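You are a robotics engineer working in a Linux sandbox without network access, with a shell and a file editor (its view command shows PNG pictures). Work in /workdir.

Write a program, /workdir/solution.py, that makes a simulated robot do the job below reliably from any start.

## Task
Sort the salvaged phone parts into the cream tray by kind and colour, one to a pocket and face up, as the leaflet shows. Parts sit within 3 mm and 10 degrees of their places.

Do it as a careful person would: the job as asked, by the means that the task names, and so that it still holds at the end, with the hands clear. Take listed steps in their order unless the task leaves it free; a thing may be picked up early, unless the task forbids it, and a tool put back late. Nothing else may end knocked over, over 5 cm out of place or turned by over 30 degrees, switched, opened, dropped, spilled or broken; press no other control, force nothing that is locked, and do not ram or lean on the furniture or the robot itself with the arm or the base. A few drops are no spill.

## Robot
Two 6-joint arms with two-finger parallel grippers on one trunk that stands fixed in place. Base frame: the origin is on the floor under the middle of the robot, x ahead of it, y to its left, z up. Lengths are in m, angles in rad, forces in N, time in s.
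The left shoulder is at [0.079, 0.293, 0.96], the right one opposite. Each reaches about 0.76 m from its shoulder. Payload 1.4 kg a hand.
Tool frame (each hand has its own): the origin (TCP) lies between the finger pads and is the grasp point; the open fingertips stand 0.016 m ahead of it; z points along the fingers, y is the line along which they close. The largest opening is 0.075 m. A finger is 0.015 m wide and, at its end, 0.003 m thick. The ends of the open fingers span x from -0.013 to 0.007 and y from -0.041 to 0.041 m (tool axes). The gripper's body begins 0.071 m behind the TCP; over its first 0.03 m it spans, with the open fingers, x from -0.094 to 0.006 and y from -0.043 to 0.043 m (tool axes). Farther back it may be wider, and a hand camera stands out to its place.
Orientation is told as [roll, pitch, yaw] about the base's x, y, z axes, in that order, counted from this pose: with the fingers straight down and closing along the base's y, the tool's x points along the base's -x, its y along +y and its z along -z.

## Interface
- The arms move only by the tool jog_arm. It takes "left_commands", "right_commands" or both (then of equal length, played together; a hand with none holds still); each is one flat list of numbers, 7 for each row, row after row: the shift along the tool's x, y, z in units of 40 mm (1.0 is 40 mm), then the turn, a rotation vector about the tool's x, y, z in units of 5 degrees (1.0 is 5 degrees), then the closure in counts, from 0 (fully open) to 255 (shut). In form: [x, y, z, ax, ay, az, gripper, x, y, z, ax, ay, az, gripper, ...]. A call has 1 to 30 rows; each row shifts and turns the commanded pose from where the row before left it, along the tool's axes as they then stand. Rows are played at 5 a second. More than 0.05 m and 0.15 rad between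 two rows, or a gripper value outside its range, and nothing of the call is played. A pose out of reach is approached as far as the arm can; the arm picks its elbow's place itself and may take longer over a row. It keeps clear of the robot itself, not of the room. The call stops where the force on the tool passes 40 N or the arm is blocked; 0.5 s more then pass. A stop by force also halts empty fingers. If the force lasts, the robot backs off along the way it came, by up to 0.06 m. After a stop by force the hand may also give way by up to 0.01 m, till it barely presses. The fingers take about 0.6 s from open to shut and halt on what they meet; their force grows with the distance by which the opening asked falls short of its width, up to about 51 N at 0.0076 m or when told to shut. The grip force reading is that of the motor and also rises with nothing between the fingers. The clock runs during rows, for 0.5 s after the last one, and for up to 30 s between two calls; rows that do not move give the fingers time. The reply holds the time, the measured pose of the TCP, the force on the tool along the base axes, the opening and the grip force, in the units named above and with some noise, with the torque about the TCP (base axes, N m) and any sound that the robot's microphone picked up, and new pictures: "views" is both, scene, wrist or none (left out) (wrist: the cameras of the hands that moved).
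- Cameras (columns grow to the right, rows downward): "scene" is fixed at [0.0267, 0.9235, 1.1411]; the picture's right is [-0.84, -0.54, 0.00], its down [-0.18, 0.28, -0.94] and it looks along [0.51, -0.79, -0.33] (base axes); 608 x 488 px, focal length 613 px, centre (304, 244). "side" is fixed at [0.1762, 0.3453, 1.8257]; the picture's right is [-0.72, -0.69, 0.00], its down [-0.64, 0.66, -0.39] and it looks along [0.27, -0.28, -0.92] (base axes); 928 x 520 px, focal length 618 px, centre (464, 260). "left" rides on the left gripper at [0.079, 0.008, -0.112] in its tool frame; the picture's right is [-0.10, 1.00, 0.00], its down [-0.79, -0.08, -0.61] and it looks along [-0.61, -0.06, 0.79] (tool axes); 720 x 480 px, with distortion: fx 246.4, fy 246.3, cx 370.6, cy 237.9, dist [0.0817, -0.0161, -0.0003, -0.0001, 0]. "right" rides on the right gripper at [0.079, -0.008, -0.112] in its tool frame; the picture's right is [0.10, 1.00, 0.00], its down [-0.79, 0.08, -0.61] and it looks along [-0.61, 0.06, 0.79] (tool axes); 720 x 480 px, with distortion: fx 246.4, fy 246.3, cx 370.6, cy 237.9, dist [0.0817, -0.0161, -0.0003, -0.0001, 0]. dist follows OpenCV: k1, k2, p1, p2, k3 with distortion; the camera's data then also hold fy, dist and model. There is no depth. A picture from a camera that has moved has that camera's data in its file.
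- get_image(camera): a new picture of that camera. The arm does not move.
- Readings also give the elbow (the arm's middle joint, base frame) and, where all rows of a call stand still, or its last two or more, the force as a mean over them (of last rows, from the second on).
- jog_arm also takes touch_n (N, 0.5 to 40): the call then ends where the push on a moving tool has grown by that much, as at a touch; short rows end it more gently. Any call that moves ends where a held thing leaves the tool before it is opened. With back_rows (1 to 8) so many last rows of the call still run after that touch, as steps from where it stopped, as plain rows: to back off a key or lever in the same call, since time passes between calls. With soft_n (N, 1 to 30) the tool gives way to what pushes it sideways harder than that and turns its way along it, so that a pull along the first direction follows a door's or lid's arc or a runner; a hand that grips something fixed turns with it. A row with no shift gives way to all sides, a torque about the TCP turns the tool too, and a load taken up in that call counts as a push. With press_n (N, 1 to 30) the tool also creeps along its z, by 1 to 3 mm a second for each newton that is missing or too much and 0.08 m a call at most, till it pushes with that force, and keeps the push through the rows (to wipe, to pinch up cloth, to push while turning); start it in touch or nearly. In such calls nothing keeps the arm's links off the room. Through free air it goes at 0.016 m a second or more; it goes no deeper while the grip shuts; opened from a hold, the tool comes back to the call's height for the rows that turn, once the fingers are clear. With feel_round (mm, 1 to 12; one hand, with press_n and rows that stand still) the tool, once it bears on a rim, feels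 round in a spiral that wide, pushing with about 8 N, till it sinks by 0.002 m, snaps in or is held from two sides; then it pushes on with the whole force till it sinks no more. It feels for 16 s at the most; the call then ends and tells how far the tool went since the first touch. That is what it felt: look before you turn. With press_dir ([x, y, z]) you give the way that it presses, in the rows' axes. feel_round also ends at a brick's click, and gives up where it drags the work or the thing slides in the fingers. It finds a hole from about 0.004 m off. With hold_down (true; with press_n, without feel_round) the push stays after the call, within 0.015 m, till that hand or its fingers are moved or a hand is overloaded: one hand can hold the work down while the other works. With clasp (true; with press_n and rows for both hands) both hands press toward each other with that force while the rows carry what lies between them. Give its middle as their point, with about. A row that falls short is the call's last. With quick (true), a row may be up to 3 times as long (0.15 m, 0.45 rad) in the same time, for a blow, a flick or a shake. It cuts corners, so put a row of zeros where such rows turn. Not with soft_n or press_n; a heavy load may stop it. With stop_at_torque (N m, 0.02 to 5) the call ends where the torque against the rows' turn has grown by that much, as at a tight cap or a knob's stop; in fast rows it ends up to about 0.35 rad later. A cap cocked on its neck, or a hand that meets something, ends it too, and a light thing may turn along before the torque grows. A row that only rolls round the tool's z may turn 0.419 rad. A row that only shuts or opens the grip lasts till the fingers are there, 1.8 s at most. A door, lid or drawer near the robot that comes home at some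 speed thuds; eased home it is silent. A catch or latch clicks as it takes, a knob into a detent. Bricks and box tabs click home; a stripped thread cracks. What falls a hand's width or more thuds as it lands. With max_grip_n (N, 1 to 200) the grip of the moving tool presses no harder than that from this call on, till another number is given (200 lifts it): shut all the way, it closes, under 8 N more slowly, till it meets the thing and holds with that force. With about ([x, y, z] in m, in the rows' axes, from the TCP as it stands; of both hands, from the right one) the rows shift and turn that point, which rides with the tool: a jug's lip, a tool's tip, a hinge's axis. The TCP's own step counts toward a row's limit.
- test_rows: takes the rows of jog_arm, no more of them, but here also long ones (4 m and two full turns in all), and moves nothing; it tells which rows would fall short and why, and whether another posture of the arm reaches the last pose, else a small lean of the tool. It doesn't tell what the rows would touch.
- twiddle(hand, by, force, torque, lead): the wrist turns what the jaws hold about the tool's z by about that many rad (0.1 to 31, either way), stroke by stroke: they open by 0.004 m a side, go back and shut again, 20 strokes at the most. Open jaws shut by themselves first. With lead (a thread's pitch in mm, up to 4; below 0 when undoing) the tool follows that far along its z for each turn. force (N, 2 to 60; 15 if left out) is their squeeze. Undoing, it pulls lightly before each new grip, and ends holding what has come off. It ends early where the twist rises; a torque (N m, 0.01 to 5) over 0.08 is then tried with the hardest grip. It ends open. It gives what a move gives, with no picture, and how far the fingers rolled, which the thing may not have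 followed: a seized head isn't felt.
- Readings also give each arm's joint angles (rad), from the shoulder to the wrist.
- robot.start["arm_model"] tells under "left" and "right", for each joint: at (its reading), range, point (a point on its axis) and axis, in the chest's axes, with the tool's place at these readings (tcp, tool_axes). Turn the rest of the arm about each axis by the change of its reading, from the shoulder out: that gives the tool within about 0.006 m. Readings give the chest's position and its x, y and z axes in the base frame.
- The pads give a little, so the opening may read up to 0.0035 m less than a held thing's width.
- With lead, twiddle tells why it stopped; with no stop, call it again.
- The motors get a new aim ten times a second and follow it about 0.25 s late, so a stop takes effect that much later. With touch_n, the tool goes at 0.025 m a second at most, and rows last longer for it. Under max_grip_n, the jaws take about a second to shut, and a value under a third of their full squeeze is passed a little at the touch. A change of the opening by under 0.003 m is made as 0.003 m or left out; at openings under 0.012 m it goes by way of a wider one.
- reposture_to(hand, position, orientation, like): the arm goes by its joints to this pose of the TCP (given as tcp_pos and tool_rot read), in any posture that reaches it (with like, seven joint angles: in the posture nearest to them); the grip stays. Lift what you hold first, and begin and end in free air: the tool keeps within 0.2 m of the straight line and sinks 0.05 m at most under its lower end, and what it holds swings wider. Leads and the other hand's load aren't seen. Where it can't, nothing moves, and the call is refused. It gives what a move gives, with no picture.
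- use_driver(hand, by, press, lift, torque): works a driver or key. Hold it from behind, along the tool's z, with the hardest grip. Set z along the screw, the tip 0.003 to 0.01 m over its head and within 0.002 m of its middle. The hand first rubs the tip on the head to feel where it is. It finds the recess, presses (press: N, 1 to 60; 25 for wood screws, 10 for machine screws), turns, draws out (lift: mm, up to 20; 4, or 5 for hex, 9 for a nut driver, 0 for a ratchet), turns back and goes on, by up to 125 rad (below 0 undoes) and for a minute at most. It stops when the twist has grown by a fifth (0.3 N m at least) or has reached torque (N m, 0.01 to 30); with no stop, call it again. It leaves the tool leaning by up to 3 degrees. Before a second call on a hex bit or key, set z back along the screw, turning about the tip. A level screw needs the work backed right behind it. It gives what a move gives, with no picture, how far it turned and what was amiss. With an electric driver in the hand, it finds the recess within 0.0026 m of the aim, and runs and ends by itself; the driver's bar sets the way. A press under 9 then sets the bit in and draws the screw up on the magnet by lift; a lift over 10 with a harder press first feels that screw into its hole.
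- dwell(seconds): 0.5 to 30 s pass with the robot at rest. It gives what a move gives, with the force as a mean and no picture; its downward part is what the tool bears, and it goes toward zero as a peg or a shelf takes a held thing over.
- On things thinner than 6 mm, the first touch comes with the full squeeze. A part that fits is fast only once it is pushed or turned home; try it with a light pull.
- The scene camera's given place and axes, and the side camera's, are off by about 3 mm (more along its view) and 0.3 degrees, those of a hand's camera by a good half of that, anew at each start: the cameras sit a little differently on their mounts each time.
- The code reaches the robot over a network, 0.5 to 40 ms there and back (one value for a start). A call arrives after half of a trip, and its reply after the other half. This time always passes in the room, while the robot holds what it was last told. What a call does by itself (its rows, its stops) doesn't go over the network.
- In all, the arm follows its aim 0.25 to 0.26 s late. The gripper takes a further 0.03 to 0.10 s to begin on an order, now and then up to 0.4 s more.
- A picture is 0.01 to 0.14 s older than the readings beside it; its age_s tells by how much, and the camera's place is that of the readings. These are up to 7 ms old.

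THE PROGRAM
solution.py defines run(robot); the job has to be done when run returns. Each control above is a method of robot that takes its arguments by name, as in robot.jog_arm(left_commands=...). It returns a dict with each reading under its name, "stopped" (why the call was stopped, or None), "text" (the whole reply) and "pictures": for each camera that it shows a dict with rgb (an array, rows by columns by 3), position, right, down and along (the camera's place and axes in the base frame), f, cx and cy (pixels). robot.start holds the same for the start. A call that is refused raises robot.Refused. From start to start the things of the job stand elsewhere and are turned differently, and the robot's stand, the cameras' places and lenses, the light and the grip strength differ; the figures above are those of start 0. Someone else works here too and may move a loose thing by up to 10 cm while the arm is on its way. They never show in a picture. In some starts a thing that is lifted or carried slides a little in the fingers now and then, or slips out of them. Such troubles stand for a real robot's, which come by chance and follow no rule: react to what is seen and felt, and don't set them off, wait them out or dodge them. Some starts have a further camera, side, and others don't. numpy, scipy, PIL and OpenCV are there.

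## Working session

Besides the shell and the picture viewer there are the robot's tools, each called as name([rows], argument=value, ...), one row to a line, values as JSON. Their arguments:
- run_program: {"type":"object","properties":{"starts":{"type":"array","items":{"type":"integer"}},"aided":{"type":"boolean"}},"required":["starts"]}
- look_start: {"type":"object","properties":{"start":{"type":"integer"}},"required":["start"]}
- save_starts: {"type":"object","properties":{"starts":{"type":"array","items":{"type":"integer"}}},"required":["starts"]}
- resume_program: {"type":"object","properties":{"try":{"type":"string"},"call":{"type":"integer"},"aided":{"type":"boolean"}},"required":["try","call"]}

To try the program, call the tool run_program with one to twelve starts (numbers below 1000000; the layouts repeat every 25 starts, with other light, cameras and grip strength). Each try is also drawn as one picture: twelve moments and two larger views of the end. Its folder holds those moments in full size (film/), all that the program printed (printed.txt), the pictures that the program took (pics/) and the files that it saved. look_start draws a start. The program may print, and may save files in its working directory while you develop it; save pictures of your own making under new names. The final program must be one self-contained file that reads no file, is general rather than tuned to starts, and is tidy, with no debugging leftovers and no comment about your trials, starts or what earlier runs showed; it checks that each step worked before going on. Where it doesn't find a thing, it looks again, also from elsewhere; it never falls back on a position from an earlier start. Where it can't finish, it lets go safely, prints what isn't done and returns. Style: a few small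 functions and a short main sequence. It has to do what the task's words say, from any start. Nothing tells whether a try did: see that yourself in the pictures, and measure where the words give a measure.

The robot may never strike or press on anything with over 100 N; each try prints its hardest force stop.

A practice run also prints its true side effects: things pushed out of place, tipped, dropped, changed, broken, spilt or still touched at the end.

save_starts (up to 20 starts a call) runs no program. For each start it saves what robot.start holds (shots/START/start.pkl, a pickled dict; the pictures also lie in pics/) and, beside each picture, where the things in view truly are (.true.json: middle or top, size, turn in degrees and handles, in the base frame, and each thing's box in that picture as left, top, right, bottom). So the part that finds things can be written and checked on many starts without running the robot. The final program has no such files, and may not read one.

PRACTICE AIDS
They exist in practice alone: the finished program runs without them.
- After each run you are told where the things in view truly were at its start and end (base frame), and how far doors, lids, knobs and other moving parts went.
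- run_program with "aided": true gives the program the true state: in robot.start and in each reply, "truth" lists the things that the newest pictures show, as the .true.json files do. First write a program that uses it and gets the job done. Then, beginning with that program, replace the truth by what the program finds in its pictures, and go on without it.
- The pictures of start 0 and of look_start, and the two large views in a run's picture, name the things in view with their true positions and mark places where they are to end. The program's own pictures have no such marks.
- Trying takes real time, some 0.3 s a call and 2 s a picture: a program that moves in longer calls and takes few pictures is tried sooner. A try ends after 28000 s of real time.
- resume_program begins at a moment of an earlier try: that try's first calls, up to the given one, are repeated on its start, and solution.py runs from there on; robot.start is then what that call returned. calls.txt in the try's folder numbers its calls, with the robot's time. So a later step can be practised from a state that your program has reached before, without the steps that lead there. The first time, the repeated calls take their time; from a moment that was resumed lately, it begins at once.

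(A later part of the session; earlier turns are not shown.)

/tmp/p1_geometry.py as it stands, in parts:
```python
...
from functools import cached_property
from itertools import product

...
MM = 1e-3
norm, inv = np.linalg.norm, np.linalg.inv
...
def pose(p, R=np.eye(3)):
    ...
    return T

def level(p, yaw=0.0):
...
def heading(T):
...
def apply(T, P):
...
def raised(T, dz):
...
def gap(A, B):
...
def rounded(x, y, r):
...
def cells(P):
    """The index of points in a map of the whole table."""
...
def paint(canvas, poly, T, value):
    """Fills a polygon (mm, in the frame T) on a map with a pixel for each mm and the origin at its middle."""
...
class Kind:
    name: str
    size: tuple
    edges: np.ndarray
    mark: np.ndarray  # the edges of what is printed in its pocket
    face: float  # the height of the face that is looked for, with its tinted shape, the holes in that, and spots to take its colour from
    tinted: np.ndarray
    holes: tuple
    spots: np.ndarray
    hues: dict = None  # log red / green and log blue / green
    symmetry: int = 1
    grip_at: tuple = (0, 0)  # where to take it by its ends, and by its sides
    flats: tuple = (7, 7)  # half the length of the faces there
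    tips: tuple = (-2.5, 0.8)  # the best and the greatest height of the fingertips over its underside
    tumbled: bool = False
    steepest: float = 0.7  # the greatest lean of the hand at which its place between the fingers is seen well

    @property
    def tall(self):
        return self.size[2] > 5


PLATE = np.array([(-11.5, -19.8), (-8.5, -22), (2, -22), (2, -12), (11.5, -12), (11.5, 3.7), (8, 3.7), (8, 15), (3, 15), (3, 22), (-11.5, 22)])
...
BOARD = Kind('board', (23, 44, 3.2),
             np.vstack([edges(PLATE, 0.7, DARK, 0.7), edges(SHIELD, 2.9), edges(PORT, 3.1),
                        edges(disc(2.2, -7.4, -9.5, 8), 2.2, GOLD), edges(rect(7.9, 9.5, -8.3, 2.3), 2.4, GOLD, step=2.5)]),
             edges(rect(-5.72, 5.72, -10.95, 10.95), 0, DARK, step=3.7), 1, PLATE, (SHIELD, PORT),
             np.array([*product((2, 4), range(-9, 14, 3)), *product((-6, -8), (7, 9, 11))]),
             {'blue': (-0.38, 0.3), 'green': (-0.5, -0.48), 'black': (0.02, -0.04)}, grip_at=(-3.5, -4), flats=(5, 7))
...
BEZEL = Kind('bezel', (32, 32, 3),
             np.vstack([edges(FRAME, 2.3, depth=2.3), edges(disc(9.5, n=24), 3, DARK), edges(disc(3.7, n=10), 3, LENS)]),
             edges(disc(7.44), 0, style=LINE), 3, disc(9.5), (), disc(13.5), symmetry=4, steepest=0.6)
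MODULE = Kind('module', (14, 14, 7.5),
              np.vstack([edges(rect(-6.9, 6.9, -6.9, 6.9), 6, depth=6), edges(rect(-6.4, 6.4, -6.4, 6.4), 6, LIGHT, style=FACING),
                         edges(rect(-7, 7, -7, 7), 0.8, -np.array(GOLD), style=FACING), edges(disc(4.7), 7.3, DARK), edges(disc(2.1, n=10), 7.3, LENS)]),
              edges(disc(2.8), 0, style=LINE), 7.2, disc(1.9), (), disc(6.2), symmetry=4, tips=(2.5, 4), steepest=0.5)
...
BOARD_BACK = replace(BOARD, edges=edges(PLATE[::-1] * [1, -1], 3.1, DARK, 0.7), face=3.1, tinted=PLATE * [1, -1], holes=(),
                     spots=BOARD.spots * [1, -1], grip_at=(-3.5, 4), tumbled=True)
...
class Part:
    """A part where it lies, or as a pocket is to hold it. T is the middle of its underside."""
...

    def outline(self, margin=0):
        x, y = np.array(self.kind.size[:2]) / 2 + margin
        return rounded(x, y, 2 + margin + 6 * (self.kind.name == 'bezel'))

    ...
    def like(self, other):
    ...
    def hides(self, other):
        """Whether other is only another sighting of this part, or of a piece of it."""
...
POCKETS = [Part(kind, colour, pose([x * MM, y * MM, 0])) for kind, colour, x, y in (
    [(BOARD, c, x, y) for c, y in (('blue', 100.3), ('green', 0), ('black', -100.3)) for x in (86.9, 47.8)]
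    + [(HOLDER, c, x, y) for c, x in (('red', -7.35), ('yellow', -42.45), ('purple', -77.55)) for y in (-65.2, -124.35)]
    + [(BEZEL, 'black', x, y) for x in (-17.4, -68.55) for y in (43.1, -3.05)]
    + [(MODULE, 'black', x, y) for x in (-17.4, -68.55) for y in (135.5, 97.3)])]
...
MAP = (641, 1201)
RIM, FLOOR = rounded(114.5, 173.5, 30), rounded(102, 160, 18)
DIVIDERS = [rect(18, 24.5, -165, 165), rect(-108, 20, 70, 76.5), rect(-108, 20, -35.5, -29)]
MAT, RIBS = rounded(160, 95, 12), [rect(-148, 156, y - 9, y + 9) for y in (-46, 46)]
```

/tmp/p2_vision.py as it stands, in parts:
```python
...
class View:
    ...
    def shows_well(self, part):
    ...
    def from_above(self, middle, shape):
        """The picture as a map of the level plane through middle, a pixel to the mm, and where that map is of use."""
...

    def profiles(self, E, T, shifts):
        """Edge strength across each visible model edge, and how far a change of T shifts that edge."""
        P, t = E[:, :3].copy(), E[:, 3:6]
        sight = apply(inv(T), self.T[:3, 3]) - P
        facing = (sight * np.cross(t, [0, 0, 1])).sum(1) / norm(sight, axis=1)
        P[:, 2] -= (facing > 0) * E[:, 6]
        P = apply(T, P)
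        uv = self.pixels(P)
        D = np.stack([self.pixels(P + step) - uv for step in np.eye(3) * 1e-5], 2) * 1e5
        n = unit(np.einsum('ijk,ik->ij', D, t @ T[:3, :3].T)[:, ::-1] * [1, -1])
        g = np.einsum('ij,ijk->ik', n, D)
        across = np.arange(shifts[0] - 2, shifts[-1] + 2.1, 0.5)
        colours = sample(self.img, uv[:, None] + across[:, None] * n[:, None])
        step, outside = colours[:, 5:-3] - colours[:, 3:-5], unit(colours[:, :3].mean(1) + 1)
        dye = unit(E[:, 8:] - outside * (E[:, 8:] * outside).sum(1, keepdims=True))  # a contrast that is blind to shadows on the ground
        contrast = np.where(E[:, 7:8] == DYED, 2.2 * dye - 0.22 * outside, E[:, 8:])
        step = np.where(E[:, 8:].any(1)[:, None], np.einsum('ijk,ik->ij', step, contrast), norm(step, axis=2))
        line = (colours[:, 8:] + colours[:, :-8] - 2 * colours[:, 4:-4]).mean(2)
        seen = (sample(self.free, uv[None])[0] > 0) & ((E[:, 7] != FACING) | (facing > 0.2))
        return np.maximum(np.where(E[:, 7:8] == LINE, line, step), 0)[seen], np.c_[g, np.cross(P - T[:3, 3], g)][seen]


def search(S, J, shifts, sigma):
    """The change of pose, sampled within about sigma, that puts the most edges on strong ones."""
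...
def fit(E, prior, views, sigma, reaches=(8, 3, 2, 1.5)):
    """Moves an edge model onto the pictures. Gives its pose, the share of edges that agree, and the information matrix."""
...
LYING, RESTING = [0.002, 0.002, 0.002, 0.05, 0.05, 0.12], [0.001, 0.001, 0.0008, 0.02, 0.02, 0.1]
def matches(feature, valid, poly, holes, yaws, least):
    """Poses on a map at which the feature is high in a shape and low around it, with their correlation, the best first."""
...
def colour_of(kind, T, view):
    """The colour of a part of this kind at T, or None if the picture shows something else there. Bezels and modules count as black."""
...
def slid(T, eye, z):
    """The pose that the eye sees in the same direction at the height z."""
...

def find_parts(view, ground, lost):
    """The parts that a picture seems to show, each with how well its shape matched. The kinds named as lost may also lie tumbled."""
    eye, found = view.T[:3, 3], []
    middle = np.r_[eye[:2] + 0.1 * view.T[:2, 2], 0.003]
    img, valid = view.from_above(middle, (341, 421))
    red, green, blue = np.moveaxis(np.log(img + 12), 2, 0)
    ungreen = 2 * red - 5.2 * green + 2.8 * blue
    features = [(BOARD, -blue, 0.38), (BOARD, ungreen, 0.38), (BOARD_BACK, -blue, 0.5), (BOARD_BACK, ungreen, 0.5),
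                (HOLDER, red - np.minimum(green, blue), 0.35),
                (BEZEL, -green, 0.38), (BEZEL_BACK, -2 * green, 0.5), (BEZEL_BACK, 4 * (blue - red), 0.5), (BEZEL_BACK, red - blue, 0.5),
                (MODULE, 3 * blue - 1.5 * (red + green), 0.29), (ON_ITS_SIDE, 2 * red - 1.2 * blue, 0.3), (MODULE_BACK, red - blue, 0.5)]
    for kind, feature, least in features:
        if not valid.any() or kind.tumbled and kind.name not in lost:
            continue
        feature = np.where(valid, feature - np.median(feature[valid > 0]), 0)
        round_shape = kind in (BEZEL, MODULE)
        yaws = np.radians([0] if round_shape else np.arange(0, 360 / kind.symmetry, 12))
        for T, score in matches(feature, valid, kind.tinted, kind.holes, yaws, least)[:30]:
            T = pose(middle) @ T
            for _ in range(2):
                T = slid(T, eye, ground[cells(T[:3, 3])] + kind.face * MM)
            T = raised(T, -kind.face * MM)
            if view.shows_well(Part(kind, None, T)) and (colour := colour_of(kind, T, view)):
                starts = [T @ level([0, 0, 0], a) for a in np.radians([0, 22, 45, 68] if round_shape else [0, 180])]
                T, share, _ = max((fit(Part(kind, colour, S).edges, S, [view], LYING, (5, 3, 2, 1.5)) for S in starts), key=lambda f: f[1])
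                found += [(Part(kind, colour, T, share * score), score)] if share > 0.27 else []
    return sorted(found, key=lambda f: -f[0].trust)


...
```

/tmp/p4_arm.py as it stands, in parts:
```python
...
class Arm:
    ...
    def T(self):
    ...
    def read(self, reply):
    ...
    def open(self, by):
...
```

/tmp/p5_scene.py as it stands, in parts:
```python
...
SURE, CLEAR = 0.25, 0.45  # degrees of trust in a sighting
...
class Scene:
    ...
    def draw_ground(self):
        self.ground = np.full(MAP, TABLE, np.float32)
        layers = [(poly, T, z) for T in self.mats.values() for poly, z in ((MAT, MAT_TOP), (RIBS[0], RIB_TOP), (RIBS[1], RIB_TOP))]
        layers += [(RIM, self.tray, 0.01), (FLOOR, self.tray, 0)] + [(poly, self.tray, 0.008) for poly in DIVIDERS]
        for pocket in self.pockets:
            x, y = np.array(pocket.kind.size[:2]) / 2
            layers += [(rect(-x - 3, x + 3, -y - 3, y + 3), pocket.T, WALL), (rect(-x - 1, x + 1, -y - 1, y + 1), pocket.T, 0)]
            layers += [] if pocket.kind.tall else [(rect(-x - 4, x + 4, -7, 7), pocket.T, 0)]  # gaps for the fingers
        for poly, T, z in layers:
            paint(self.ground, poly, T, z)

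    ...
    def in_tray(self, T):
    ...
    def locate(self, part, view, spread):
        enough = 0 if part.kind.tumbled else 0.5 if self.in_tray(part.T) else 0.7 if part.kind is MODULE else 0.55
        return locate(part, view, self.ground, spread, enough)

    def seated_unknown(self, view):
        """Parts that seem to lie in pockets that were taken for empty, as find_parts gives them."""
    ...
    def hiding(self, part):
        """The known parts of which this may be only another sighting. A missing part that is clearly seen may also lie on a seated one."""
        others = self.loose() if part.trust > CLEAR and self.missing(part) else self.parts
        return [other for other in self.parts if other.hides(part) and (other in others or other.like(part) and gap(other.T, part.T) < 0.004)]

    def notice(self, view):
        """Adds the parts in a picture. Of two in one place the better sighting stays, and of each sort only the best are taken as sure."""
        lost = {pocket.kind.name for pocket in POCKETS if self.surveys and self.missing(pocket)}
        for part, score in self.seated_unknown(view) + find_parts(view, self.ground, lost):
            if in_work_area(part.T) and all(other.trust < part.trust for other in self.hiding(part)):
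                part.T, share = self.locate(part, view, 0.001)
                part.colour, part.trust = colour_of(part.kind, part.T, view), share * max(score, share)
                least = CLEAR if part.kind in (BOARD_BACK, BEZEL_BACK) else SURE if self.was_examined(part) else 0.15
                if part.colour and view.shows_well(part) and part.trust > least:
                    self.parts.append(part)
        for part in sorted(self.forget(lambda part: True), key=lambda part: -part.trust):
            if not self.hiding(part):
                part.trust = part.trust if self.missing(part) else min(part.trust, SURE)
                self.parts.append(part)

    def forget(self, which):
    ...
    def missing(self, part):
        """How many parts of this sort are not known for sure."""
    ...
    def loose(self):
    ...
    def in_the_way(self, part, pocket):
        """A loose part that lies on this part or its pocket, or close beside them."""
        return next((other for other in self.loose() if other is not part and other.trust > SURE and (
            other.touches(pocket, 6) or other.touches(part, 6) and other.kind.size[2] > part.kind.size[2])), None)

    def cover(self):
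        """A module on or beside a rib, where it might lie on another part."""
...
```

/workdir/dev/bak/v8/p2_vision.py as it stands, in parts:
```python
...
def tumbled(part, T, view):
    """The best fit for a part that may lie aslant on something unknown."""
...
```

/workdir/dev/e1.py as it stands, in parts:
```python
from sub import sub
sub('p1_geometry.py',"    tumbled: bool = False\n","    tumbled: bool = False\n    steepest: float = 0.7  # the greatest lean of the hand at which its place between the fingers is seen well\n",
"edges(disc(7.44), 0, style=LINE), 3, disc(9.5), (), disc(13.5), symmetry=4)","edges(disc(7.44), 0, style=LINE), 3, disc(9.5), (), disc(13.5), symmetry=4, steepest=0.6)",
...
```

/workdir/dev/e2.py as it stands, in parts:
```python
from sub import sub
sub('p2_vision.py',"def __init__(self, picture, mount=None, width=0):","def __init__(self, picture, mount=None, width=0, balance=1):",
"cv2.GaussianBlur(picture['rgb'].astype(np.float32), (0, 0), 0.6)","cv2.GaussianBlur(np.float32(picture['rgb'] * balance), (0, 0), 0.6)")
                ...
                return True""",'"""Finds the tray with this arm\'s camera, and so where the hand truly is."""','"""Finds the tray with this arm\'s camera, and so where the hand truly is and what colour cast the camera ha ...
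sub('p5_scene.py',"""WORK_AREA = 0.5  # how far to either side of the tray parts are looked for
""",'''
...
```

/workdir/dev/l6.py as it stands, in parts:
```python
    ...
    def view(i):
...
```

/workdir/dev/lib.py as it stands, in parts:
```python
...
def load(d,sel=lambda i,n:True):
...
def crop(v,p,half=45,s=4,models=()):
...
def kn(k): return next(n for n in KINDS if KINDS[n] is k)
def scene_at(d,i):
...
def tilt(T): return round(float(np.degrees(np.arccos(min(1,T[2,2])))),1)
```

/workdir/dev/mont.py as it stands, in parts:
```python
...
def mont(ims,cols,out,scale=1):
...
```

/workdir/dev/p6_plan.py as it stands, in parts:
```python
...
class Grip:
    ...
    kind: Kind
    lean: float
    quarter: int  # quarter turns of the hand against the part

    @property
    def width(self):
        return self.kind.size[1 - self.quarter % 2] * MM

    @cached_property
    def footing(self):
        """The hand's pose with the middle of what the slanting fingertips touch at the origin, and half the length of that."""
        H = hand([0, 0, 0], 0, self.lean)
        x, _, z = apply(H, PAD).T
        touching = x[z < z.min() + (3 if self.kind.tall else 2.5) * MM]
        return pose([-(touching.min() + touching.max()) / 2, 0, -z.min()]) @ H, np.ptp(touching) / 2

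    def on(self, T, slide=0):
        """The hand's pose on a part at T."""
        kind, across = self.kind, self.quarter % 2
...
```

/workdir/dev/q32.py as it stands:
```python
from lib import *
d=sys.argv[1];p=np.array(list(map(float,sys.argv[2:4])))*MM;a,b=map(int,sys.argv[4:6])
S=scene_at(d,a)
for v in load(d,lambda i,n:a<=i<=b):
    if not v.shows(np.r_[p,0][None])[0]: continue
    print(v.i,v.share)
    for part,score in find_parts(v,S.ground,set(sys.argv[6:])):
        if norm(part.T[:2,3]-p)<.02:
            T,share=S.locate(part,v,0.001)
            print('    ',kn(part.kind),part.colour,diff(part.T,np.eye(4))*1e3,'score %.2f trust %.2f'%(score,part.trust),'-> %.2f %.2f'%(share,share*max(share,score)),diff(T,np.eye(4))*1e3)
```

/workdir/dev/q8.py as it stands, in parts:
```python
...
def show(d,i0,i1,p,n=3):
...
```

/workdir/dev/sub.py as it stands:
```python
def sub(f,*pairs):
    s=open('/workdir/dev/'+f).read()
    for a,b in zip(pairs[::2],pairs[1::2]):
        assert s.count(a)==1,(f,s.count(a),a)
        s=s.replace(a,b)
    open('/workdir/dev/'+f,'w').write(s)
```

View /workdir/dev/m1.png

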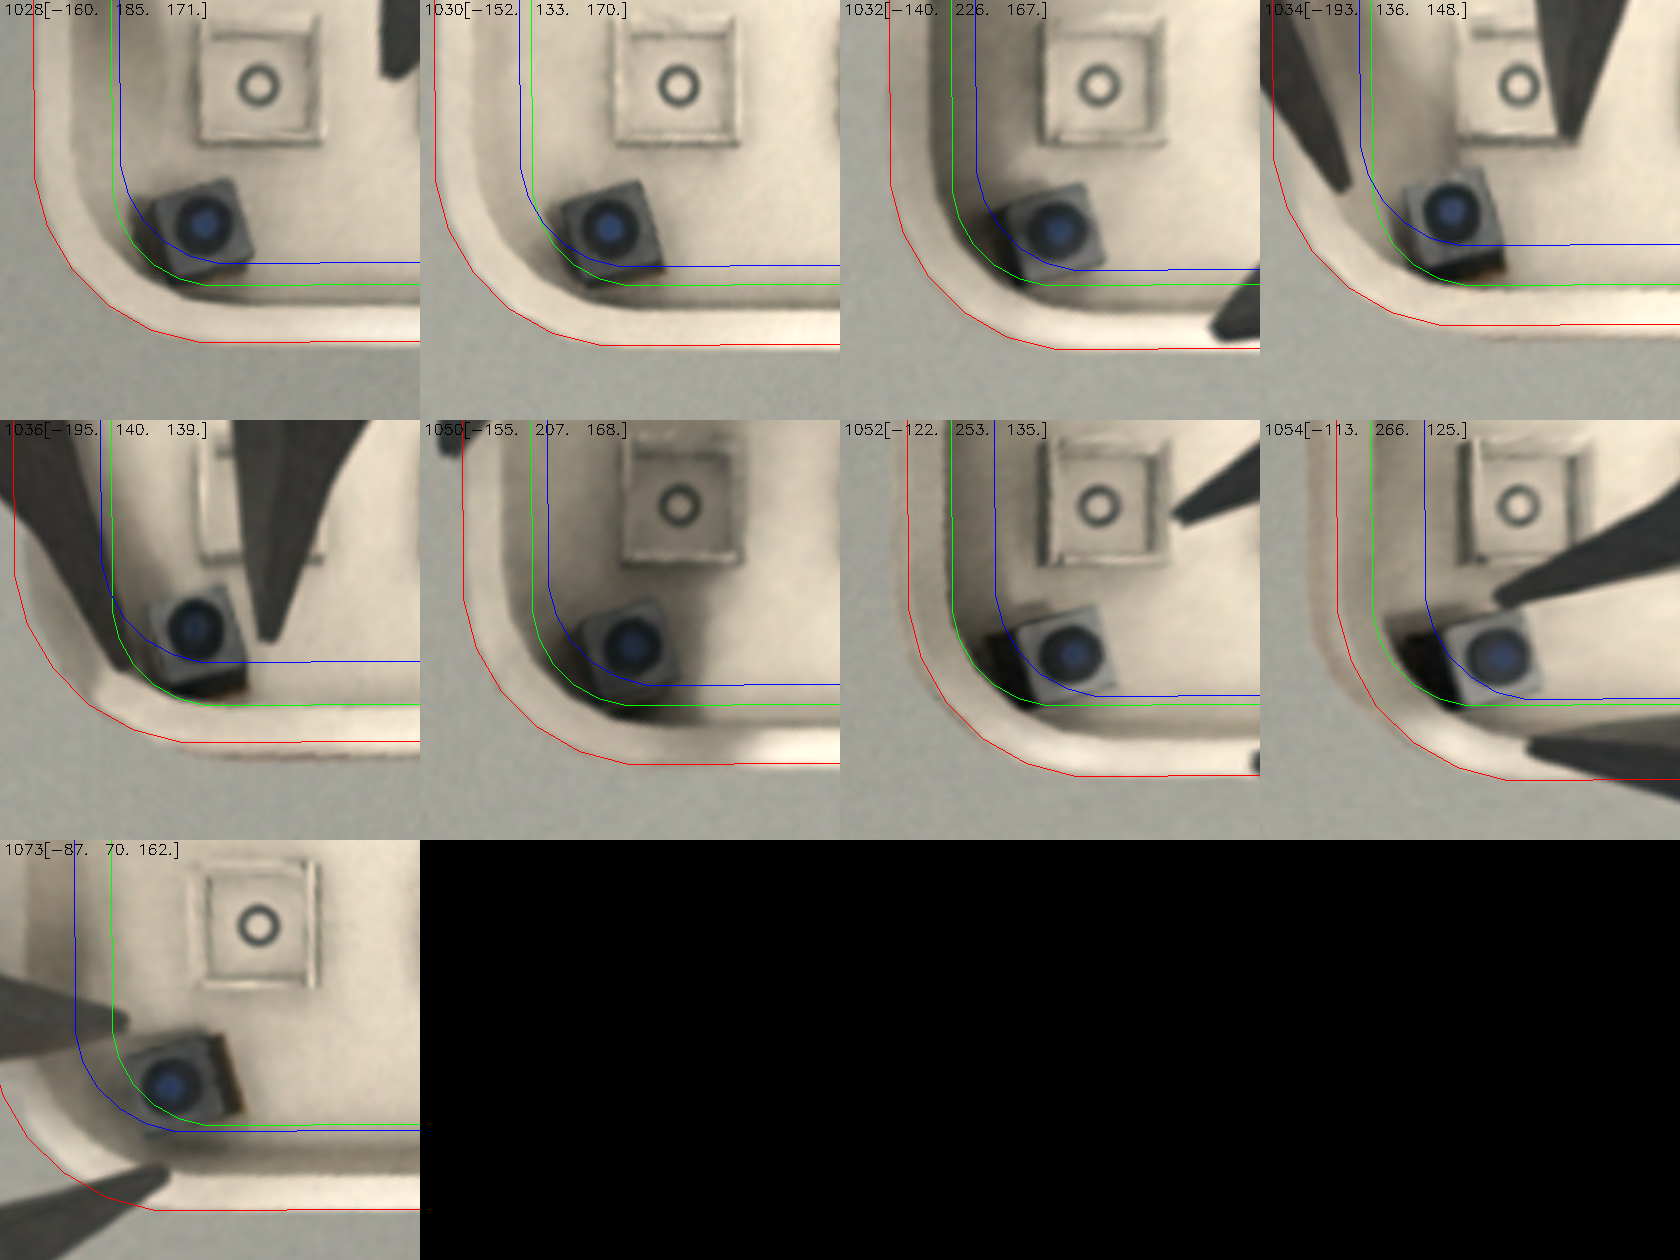

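```bash
cd /workdir/dev; python - <<'E'
from sub import sub
sub('p1_geometry.py',"RIM, FLOOR = rounded(114.5, 173.5, 30), rounded(102, 160, 18)\n","RIM, FLOOR = rounded(114.5, 173.5, 30), rounded(102, 160, 18)\nTERRACES = [(RIM, 0.01)] + [(rounded(103 + 1.5 * k, 161 + 1.5 * k, 14 + 3 * k), 0.0027 * k) for k in (3, 2, 1, 0)]  # the tray's sloping wall\n",
"""    def outline(self, margin=0):""","""    @property
    def top(self):
        return apply(self.T, np.array([0, 0, self.kind.size[2] * MM]))[2]

    def outline(self, margin=0):""")
sub('p5_scene.py',"layers += [(RIM, self.tray, 0.01), (FLOOR, self.tray, 0)] + [(poly","layers += [(poly, self.tray, z) for poly, z in TERRACES] + [(poly",
"other.kind.size[2] > part.kind.size[2])), None)","other.top > part.top + 0.0015)), None)",
'''"""A loose part that lies on this part or its pocket, or close beside them."""''','''"""A loose part that lies on this part or its pocket, or close beside them and higher."""''',
"        enough = 0 if part.kind.tumbled else 0.5 if self.in_tray(part.T) else 0.7 if part.kind is MODULE else 0.55\n",
"        in_pocket = any(gap(part.T, pocket.T) < 0.008 for pocket in self.pockets if part.like(pocket))\n        enough = 0 if part.kind.tumbled else 0.5 if in_pocket else 0.7 if part.kind is MODULE else 0.55\n")
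E
grep -l DROP ../runs/*/notes.txt | tr '\n' ' '; grep -c DROP ../runs/03[46]*/notes.txt; cat q31.py; cat replay.py
```

```text
../runs/036_start76/notes.txt ../runs/036_start91/notes.txt ../runs/036_start98/notes.txt ../runs/036_start99/notes.txt ../runs/034_start86/notes.txt:0
../runs/034_start88/notes.txt:0
../runs/034_start90/notes.txt:0
../runs/034_start91/notes.txt:0
../runs/034_start92/notes.txt:0
../runs/034_start94/notes.txt:0
../runs/036_start76/notes.txt:16
../runs/036_start91/notes.txt:12
../runs/036_start98/notes.txt:9
../runs/036_start99/notes.txt:10
from lib import *
import re
def arms_of(d):
    N=open('../runs/'+d+'/notes.txt').read()
    b=np.array(list(map(float,re.findall(r"base \[\('left', array\(\[(.*?)\]",N)[0].split(','))))*MM
    r=Replay(d);A=[Arm(r,s) for s in ('left','right')]
    for a in A: a.errors[13:]=b
    return A,N
def replan(d,calls=None):
    A,N=arms_of(d)
    for l in [l for l in N.split('\n') if ' PLAN ' in l]:
        c=int(l.split()[0])
        if calls and c not in calls or 'to [' not in l: continue
        p=np.array(list(map(float,l.split('[')[1].split(']')[0].split())))*MM;g=np.array(list(map(float,l.split('to [')[1].split(']')[0].split())))*MM
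        S=scene_at(d,c);part=min(S.parts,key=lambda q:norm(q.T[:2,3]-p[:2])+(1-q.trust)*1e-4);k=min(S.pockets,key=lambda q:norm(q.T[:2,3]-g[:2]))
        if norm(k.T[:2,3]-g[:2])>.005: k=next((k for k in S.pockets if k.like(part) and not S.filling(k)),None)
        if part.T[2,2]<=.95: k=None
        t=time.time();a,b,e=plan(A,S,part,k);t=time.time()-t
        pr,H,lift,room=a.around(part.T,S.heights(part),S.rooms(part.T))
        yield re.sub(' +',' ',l)[:125],(a.arm.side,round(np.degrees(a.lean)),a.quarter,'price',round(pr,2),'slide',round(norm((H-a.on(part.T))[:3,3])*1e3),'room',room,'lift',round(lift*1e3,1),'to',e.T[:2,3]*1e3,S.way_out(part),round(t,1))
if __name__=='__main__':
    for l,o in replan(sys.argv[1],list(map(int,sys.argv[2:]))): print(l,'\n     ->',*o)
import pickle,glob,cv2,numpy as np
class Replay:
    class Refused(Exception): pass
    def __init__(s,d):
        s.d=d=glob.glob(f'/workdir/runs/{d}')[-1] if not d.startswith('/') else d
        s.start,s.log=pickle.load(open(d+'/log.pkl','rb'));s.i=0;s.files={};n=0
        F=sorted(glob.glob(d+'/pics/*.png'),key=lambda f:int(f.split('/')[-1].split('_')[0]));F=[f for f in F if '/000_' not in f]
        for i,(name,k,o) in enumerate(s.log):
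            for c in o['pictures']: s.files[i,c]=F[n] if n<len(F) else None;n+=1
    def reply(s,i):
        name,k,o=s.log[i];return {**o,'pictures':{c:{**p,'rgb':np.ascontiguousarray(cv2.imread(s.files[i,c])[...,::-1])} for c,p in o['pictures'].items()}}
    def __getattr__(s,name):
        def call(**k):
            if s.i>=len(s.log) or s.log[s.i][0]!=name: raise RuntimeError(f'replay diverged at {s.i}')
            s.i+=1;return s.reply(s.i-1)
        return call
def views(d,M):
    r=Replay(d);A={h:M.Arm(r,h) for h in('left','right')};V=[]
    for i,(name,k,o) in enumerate(r.log):
        if name=='get_image': r.i=i;V.append(A[k['camera']].look());V[-1].i=i
        elif name=='jog_arm':
            for h in A:
                if h+'_commands' in k: A[h].read(o)
    return r,A,V
```

```bash
cd /workdir/dev; cat > q34.py <<'E'
from lib import *
import re
from multiprocessing import Pool
def cases():
    for d in sorted(glob.glob('../runs/036*')):
        d=d.split('/')[-1];L=open('../runs/'+d+'/notes.txt').read().split('\n')
        for k,l in enumerate(L):
            if ' DROP ' in l:
                c=int(l.split()[0]);p=np.array(list(map(float,l.split('[')[1].split(']')[0].split())))*MM
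                pl=[m for m in L[:k] if ' PLAN ' in m][-1];o=np.array(list(map(float,pl.split('[')[1].split(']')[0].split())))*MM
                e=[int(m.split()[0]) for m in L[k+1:] if re.search(' (PLAN|SURVEY|EXAMINE|CHECK)',m)]
                yield d,c,p,o,e[0],e[1]
def one(case):
    d,c,p,o,a,b=case;S=scene_at(d,c);S.surveys=1
    part=min(S.parts,key=lambda q:norm(q.T[:2,3]-o[:2])+(1-q.trust)*1e-4);S.parts.remove(part);S.dropped.append(part)
    V=load(d,lambda i,n:a<=i<=b);old=list(S.parts);t=time.time()
    S.forget(lambda q:norm(q.T[:2,3]-p[:2])<.03);S.examined.append(pose(p))
    for v in V: S.notice(v)
    new=[q for q in S.parts if q not in old and (q.like(part) and norm(q.T[:2,3]-p[:2])<.13 or q.trust>SURE and not any(gap(q.T,r.T)<.005 and q.like(r) for r in old))]
    lost=[r for r in old if r.trust>SURE and not any(gap(q.T,r.T)<.005 and q.like(r) and q.trust>SURE for q in S.parts)]
    s='%s %d-%d %s at %s %.0fs missing %d'%(d,a,b,part,p[:2]*1e3,time.time()-t,S.missing(part))
    for q in new: s+='\n      %s %s %s yaw %.2f tilt %s trust %.2f'%(kn(q.kind),q.colour,q.T[:3,3]*1e3,heading(q.T),tilt(q.T),q.trust)
    for q in lost: s+='\n      LOST %s %s'%(q,q.T[:3,3]*1e3)
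    return s
if __name__=='__main__':
    C=[c for c in cases() if not sys.argv[1:] or str(c[4]) in sys.argv[1:]]
    with Pool(2) as P:
        for s in P.imap(one,C): print(s,flush=True)
E
export OMP_NUM_THREADS=1 OPENBLAS_NUM_THREADS=1; time python q34.py > d0.txt; cat d0.txt
```

```text
036_start76 79-85 blue board at [-109.8    0.5] 7s missing 0
      board blue [-96.9  -4.5   7.1] yaw -1.15 tilt 17.1 trust 0.51
036_start76 138-144 blue board at [15.4 73.5] 11s missing 0
      board blue [17.3 74.3  8.2] yaw 0.01 tilt 0.1 trust 0.47
036_start76 528-537 black board at [-66.  -13.1] 11s missing 0
      board black [-62.8 -10.9   4.4] yaw 0.00 tilt 11.4 trust 0.58
036_start76 607-613 black board at [-38.7 -39.2] 9s missing 0
      board black [-26.2 -57.8   3.5] yaw -0.48 tilt 0.6 trust 0.55
      board black [ 40.2 -91.8   1.9] yaw 0.06 tilt 8.7 trust 0.20
      board black [ 13.  -54.4   9.6] yaw -0.01 tilt 2.2 trust 0.17
      board black [  41.  -108.1    3. ] yaw -0.02 tilt 1.0 trust 0.16
      board black [ 9.7 -6.4  6.4] yaw -3.13 tilt 1.7 trust 0.16
036_start76 663-671 red holder at [   2.1 -126.4] 10s missing 0
      holder red [   5.2 -119.9    3.9] yaw 0.41 tilt 34.0 trust 0.59
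036_start76 753-761 red holder at [ -28.4 -103.2] 13s missing 0
      holder red [ -25.7 -102.6    2.1] yaw -0.01 tilt 9.4 trust 0.47
036_start76 848-857 yellow holder at [-81.3 -44.2] 6s missing 0
      holder yellow [-70.5 -60.7   2.5] yaw -0.63 tilt 6.7 trust 0.74
      holder yellow [ -51.8 -114.3    2.8] yaw -2.99 tilt 8.9 trust 0.16
036_start76 1002-1020 yellow holder at [-14.1 169.3] 23s missing 0
      holder yellow [-46.4 186.3  -4. ] yaw -1.32 tilt 12.8 trust 0.70
036_start76 1115-1127 purple holder at [  81.7 -187.9] 7s missing 0
      holder purple [  82.4 -193.2   -6.6] yaw -1.02 tilt 1.0 trust 0.60
036_start76 1233-1248 purple holder at [ -98.5 -105. ] 11s missing 0
      holder purple [ -97.9 -102.1    0.2] yaw 0.03 tilt 0.8 trust 0.66
036_start76 1347-1353 bezel at [-63.2 178.5] 7s missing 1
036_start76 1429-1435 bezel at [-28.2 -68. ] 14s missing 1
      bezel black [-32.2 -68.1   2.9] yaw 1.01 tilt 0.5 trust 0.61
036_start76 1635-1642 bezel at [-93.2 -27.2] 7s missing 0
      bezel black [-87.1 -13.3   4.1] yaw 0.50 tilt 13.8 trust 0.62
036_start76 1712-1718 module at [-69.9 114.2] 9s missing 0
      module black [-66.9 116.    0.5] yaw 0.59 tilt 0.5 trust 0.63
036_start76 1772-1779 module at [-122.1  -97.7] 9s missing 0
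      down black [-144.6  -65.9   -6.8] yaw 1.35 tilt 0.1 trust 0.83
036_start76 1888-1892 green board at [44.1 -8.8] 6s missing 0
      board green [42.8 -1.7  2.1] yaw -0.24 tilt 6.1 trust 0.25
036_start91 111-117 blue board at [  5.3 112.7] 6s missing 0
      board blue [  0.7 113.6   2.4] yaw -0.23 tilt 7.9 trust 0.55
036_start91 212-218 green board at [-133.5  -29.3] 6s missing 0
      board green [-129.1  -25.3   -7.6] yaw 0.54 tilt 0.3 trust 0.70
036_start91 284-290 green board at [-117.3    3.7] 7s missing 0
      board green [-138.2  -15.1   -6.9] yaw -3.02 tilt 0.3 trust 0.59
036_start91 343-349 black board at [ 85.3 182.6] 9s missing 0
      board black [ 90.7 186.7   2.6] yaw -0.00 tilt 25.6 trust 0.61
036_start91 537-543 black board at [ 67.6 -12.9] 10s missing 0
      board black [ 67.8 -15.6   3. ] yaw 0.04 tilt 0.7 trust 0.59
      board black [-6.  56.8  7.9] yaw -1.58 tilt 1.8 trust 0.17
036_start91 587-595 red holder at [   5.5 -196.2] 12s missing 0
      holder red [   6.2 -197.4   -7.6] yaw -0.04 tilt 0.5 trust 0.87
      holder purple [ 119.6 -291.7    2.5] yaw -0.20 tilt 0.3 trust 0.61
      LOST purple holder [ 123.1 -287.6    1.7]
036_start91 703-720 yellow holder at [-115.5  -25.7] 19s missing 0
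      holder yellow [-139.9  -43.2   -6.7] yaw 2.19 tilt 1.1 trust 0.69
036_start91 831-837 purple holder at [-26.8 -98.3] 7s missing 1
036_start91 1027-1033 bezel at [-49.3 -61.1] 9s missing 0
      bezel black [-47.5 -61.    3. ] yaw 1.02 tilt 0.6 trust 0.51
036_start91 1078-1084 bezel at [-44. -72.] 9s missing 0
      bezel black [-49.2 -66.7   2.7] yaw 1.32 tilt 0.5 trust 0.64
036_start91 1121-1127 module at [-41.2 164. ] 10s missing 0
      module black [ -7.5 151.8   0.1] yaw 1.04 tilt 0.4 trust 0.70
036_start91 1261-1267 module at [-42.1 183.6] 6s missing 0
      module black [-35.4 184.8  -6.9] yaw 1.69 tilt 0.3 trust 0.83
036_start98 234-240 black board at [112.7  39.3] 5s missing 1
036_start98 464-482 red holder at [  34.4 -173.5] 17s missing 0
      holder red [  31.3 -197.5   -6.7] yaw 2.78 tilt 1.1 trust 0.82
036_start98 585-595 red holder at [-110.2  -43.3] 10s missing 0
      holder red [-104.3  -43.6    9.2] yaw -1.15 tilt 18.6 trust 0.82
036_start98 669-677 yellow holder at [-135.3  -15.5] 12s missing 0
      holder yellow [-131.9  -20.4   -7.2] yaw -1.16 tilt 0.9 trust 0.82
036_start98 890-896 bezel at [  -8.3 -170.8] 7s missing 0
      bezel_back black [   1.1 -195.2   -6.4] yaw 0.06 tilt 0.5 trust 0.97
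036_start98 989-995 module at [-115.6  166.6] 7s missing 0
      module black [-110.4  159.2   10.1] yaw 0.54 tilt 0.3 trust 0.80
      module black [-200.7  207.9   -6.3] yaw 0.98 tilt 0.5 trust 0.74
036_start98 1027-1033 module at [-91.5 172.9] 6s missing 0
      module black [-95.6 150.5   0.1] yaw 0.27 tilt 0.1 trust 0.74
036_start98 1794-1800 black board at [  11.1 -100.8] 9s missing 0
      board black [ 35.  -97.3   1.2] yaw -0.10 tilt 30.2 trust 0.35
036_start98 2121-2127 module at [-65.6 111.1] 8s missing 0
      module black [-67.7 105.9   1.9] yaw -0.03 tilt 18.1 trust 0.68
036_start99 395-402 green board at [-118.6    4.4] 7s missing 0
      board_back green [-154.1  -12.1   -6.9] yaw 1.94 tilt 0.2 trust 0.89
036_start99 494-502 black board at [-109.9   -7.9] 9s missing 0
      board black [-100.6   -5.4    7.3] yaw -0.06 tilt 27.9 trust 0.44
      board black [  6.6 -55.1   7.9] yaw 3.11 tilt 1.2 trust 0.20
036_start99 762-768 yellow holder at [  0.6 -22.1] 8s missing 0
      holder yellow [ -0.1 -17.3   4.6] yaw 0.39 tilt 15.0 trust 0.59
036_start99 822-831 purple holder at [-71.6 -69.6] 7s missing 0
      holder purple [-69.3 -69.4   2.6] yaw 0.02 tilt 0.8 trust 0.74
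036_start99 906-912 bezel at [-25.3 135.3] 9s missing 0
      bezel black [-25.7 131.7   2.8] yaw 0.62 tilt 0.8 trust 0.78
036_start99 944-950 bezel at [ -18.8 -183.3] 10s missing 0
      bezel_back black [ -19.1 -220.4   -7.1] yaw 1.17 tilt 0.3 trust 0.83
036_start99 1004-1010 bezel at [-45.7 -84.9] 8s missing 0
      bezel black [-38.1 -82.4   2.2] yaw 0.76 tilt 1.3 trust 0.65
036_start99 1044-1052 bezel at [-67.4 -11. ] 8s missing 0
      bezel black [-68.7  -2.6  -0.1] yaw -0.00 tilt 0.8 trust 0.54
036_start99 1189-1195 module at [-120.2   30.5] 6s missing 0
      module black [-126.4   25.6   -7.1] yaw 0.32 tilt 0.0 trust 0.85
036_start99 1265-1271 blue board at [-71.7  81.8] 8s missing 1
real	3m42.597s
user	7m7.437s
sys	0m6.538s
```

```bash
cd /workdir/dev; cat > q35.py <<'E'
from lib import *
C=[('036_start76',1347,1353,(-51,177,3)),('036_start91',831,837,(-25,-95,3)),('036_start98',234,240,(136,57,-4)),('036_start98',1794,1800,(-6,-94,5)),('036_start99',1265,1271,(-64,81,8)),('036_start76',1888,1892,(43,-2,3))]
ims=[]
for d,a,b,p in C:
    V=load(d,lambda i,n:a<=i<=b)
    for v in (V+V)[:3]:
        im=crop(v,np.array(p)*MM,60,2);cv2.putText(im,str(v.i),(3,14),0,.5,(255,255,255));ims.append(im)
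mont(ims,6,'m1.png')
E
python q35.py; python q32.py 036_start98 136 57 234 240 board; python q32.py 036_start99 -64 81 1265 1271 board; python q32.py 036_start76 -51 177 1347 1353 bezel;  python q32.py 036_start76 43 -2 1888 1892 board
```

```text
235 0.73
237 0.71
     board black [  141.     52.7    -8.6  -205.6   -94.4 -2712.6] score 0.53 trust 0.14 -> 0.13 0.07 [  138.8    50.9    -7.     -4.7     1.4 -2964.1]
239 0.79
     board_back black [140.2  56.7  -7.4  11.2  17.1  12. ] score 0.51 trust 0.19 -> 0.36 0.18 [140.   56.6  -7.   -0.3  -1.9   0.5]
1266 0.63
     board_back blue [-60.5  84.6   1.2  10.2  48.2  32.6] score 0.55 trust 0.23 -> 0.33 0.18 [ -64.4   85.1    6.4 -173.2  -10.1  148.2]
1268 0.63
     board_back blue [ -61.1   84.6   -0.1    4.5   44.2 3076.7] score 0.58 trust 0.22 -> 0.32 0.18 [ -64.3   83.2    6.8   41.3  293.4 2967.9]
1270 0.6
1348 0.74
1350 0.87
     board blue [  -48.2   178.4    -8.3   -29.2   -12.2 -1566.9] score 0.48 trust 0.17 -> 0.29 0.14 [  -55.6   174.9     8.1  -539.4  -556.6 -1823.5]
     board blue [  -48.2   178.4    -8.3   -29.2   -12.2 -1566.9] score 0.43 trust 0.15 -> 0.29 0.12 [  -55.6   174.9     8.1  -539.4  -556.6 -1823.5]
1352 0.76
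1889 0.55
     board_back green [41.3 -2.7 -0.4 -7.3 27.5 -8.6] score 0.60 trust 0.35 -> 0.56 0.34 [ 36.9  -0.3   3.2  -9.1  -0.  -11.2]
     board green [ 43.7  -2.9   1.3   8.2 -59.   11.6] score 0.53 trust 0.19 -> 0.47 0.25 [  42.8   -1.7    2.1    2.8  107.2 -241.1]
     board black [ 44.  -17.4   0.8  -9.2 -35.4 -17. ] score 0.46 trust 0.17 -> 0.35 0.16 [ 40.5 -17.5   3.1  -1.5 -10.8  -8.3]
1891 0.41
     board green [ 38.3  -1.7   1.3 -40.  -24.4 -37.5] score 0.54 trust 0.21 -> 0.39 0.21 [ 36.3   0.2   3.2 -19.2  -7.8 -19.2]
```

View /workdir/dev/m1.png

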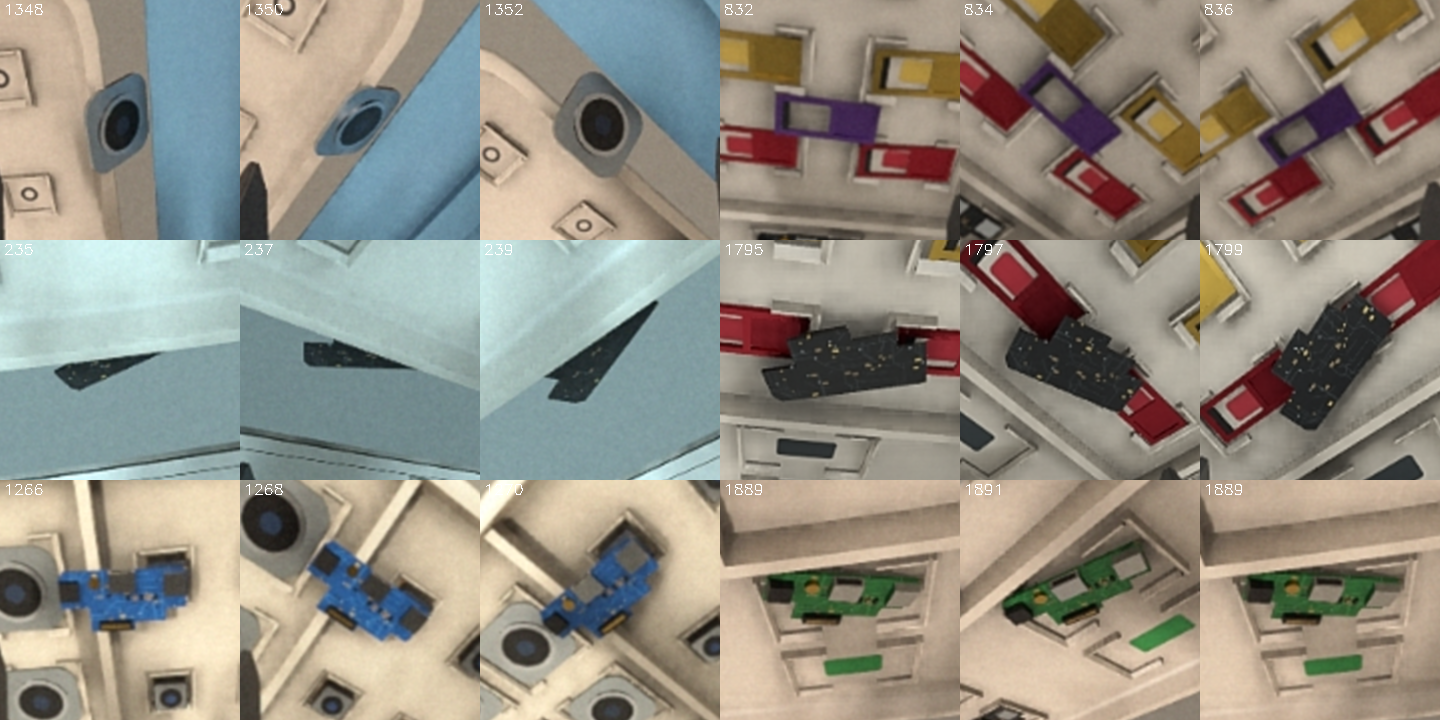

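```bash
cd /workdir/dev; python - <<'E'
from sub import sub
sub('p2_vision.py','''def find_parts(view, ground, lost):
    """The parts that a picture seems to show, each with how well its shape matched. The kinds named as lost may also lie tumbled."""
    eye, found = view.T[:3, 3], []
    middle = np.r_[eye[:2] + 0.1 * view.T[:2, 2], 0.003]
    img, valid = view.from_above(middle, (341, 421))
    red, green, blue = np.moveaxis(np.log(img + 12), 2, 0)
''','''def patches(view, ground, kind, feature, least):
    """The poses on the ground, well in sight, at which a feature of the view's chart has the shape of a part, with how well that matches."""
    middle, _, valid = view.chart
    yaws = np.radians([0] if kind in (BEZEL, MODULE) else np.arange(0, 360 / kind.symmetry, 12))
    for T, score in matches(np.where(valid, feature - np.median(feature[valid]), 0), valid, kind.tinted, kind.holes, yaws, least)[:30]:
        T = pose(middle) @ T
        for _ in range(2):
            T = slid(T, view.T[:3, 3], ground[cells(T[:3, 3])] + kind.face * MM)
        if view.shows_well(Part(kind, None, T := raised(T, -kind.face * MM))):
            yield T, score


def best_turn(part, view, turns, sigma, reaches):
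    starts = [part.T @ level([0, 0, 0], yaw) for yaw in np.radians(turns)]
    return max((fit(part.edges, T, [view], sigma, (*reaches, 5, 3, 2, 1.5))[:2] for T in starts), key=lambda f: f[1])


def find_parts(view, ground, lost):
    """The parts that a picture seems to show, each with how well its shape matched. The kinds named as lost may also lie tumbled."""
    (red, green, blue), found = view.chart[1], []
''','''        if not valid.any() or kind.tumbled and kind.name not in lost:
            continue
        feature = np.where(valid, feature - np.median(feature[valid > 0]), 0)
        round_shape = kind in (BEZEL, MODULE)
        yaws = np.radians([0] if round_shape else np.arange(0, 360 / kind.symmetry, 12))
        for T, score in matches(feature, valid, kind.tinted, kind.holes, yaws, least)[:30]:
            T = pose(middle) @ T
            for _ in range(2):
                T = slid(T, eye, ground[cells(T[:3, 3])] + kind.face * MM)
            T = raised(T, -kind.face * MM)
            if view.shows_well(Part(kind, None, T)) and (colour := colour_of(kind, T, view)):
                starts = [T @ level([0, 0, 0], a) for a in np.radians([0, 22, 45, 68] if round_shape else [0, 180])]
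                T, share, _ = max((fit(Part(kind, colour, S).edges, S, [view], LYING, (5, 3, 2, 1.5)) for S in starts), key=lambda f: f[1])
                found += [(Part(kind, colour, T, share * score), score)] if share > 0.27 else []
    return sorted(found, key=lambda f: -f[0].trust)
''','''        for T, score in patches(view, ground, kind, feature, least) if kind.name in lost or not kind.tumbled else ():
            if colour := colour_of(kind, T, view):
                T, share = best_turn(Part(kind, colour, T), view, (0, 22, 45, 68) if kind in (BEZEL, MODULE) else (0, 180), LYING, ())
                found += [(Part(kind, colour, T, share * score), score)] if share > 0.27 else []
    return sorted(found, key=lambda f: -f[0].trust)


def find_strays(view, ground, sort, known):
    """Like find_parts, for a lost flat part among others: it is tried on the dark patches that the known outlines and poses don't cover."""
    middle, logs, valid = view.chart
    darkness, found = -logs.min(0), []
    for outline, T in known:
        paint(darkness, outline, pose(-middle) @ slid(T, view.T[:3, 3], middle[2]), np.median(darkness[valid]))
    for kind in (BOARD, BOARD_BACK) if sort.kind is BOARD else (sort.kind,):
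        for T, score in islice(patches(view, ground, kind, darkness, 0.4), 2):
            part = Part(kind, sort.colour, T, score)
            part.T, share = best_turn(part, view, (0, 22, 45, 68) if kind is BEZEL else (-20, 0, 20, 160, 180, 200), np.multiply(LYING, 1.5), (10,))
            found += [(part, score)] if share > 0.22 else []
    return found
''','''    def profiles(self''','''    @cached_property
    def chart(self):
        """The middle of a map of what lies ahead of the camera, the logarithms of its red, green and blue, and where it is of use."""
        middle = np.r_[self.T[:2, 3] + 0.1 * self.T[:2, 2], 0.003]
        img, valid = self.from_above(middle, (341, 421))
        return middle, np.moveaxis(np.log(img + 12), 2, 0), valid > 0

    def profiles(self''')
sub('p1_geometry.py','from itertools import product','from itertools import islice, product')
sub('p5_scene.py','''        others = self.loose() if part.trust > CLEAR and self.missing(part) else self.parts
        return [other for other in self.parts if other.hides(part) and (other in others or other.like(part) and gap(other.T, part.T) < 0.004)]
''','''        loose, apart = self.loose(), 0.004 if part.trust > CLEAR else 0.031
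        stray = self.missing(part) and part.trust > (CLEAR if part.colour == 'black' else SURE)
        return [other for other in self.parts if other.hides(part) and (not stray or other in loose or other.like(part) and gap(other.T, part.T) < apart)]

    def sightings(self, view):
        """What a picture seems to show. Once the table has been seen, the sorts that are missing are looked for harder."""
        lost = {str(pocket): pocket for pocket in POCKETS if self.surveys and self.missing(pocket)}.values()
        yield from self.seated_unknown(view) + find_parts(view, self.ground, {sort.kind.name for sort in lost})
        known = [(part.outline(1), raised(part.T, part.kind.face * MM)) for part in self.parts if part.trust > SURE]
        known += [(pocket.kind.mark[:, :2] / MM * 1.2, pocket.T) for pocket in self.pockets]
        for sort in lost:
            yield from find_strays(view, self.ground, sort, known) if not sort.kind.tall else ()
''','''        lost = {pocket.kind.name for pocket in POCKETS if self.surveys and self.missing(pocket)}
        for part, score in self.seated_unknown(view) + find_parts(view, self.ground, lost):
''','''        for part, score in self.sightings(view):
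''')
E
export OMP_NUM_THREADS=1 OPENBLAS_NUM_THREADS=1; time python q34.py 1347 831 234 1794 1265 1888
```

```text
036_start76 1347-1353 bezel at [-63.2 178.5] 7s missing 0
      bezel black [-50.8 175.4   5. ] yaw -0.01 tilt 49.7 trust 0.68
036_start76 1888-1892 green board at [44.1 -8.8] 4s missing 0
      board green [42.8 -1.7  2.1] yaw -0.24 tilt 6.1 trust 0.25
036_start91 831-837 purple holder at [-26.8 -98.3] 5s missing 0
      holder purple [-24.1 -99.8   1.9] yaw -0.01 tilt 13.5 trust 0.49
036_start98 234-240 black board at [112.7  39.3] 7s missing 1
036_start98 1794-1800 black board at [  11.1 -100.8] 8s missing 0
      board_back black [ -6.4 -94.    3.8] yaw -2.80 tilt 0.4 trust 0.51
      board black [ 35.  -97.3   1.2] yaw -0.10 tilt 30.2 trust 0.25
036_start99 1265-1271 blue board at [-71.7  81.8] 8s missing 0
      board blue [-63.9  82.2   8.3] yaw -0.06 tilt 0.7 trust 0.34
real	0m22.827s
user	0m39.242s
sys	0m0.695s
```

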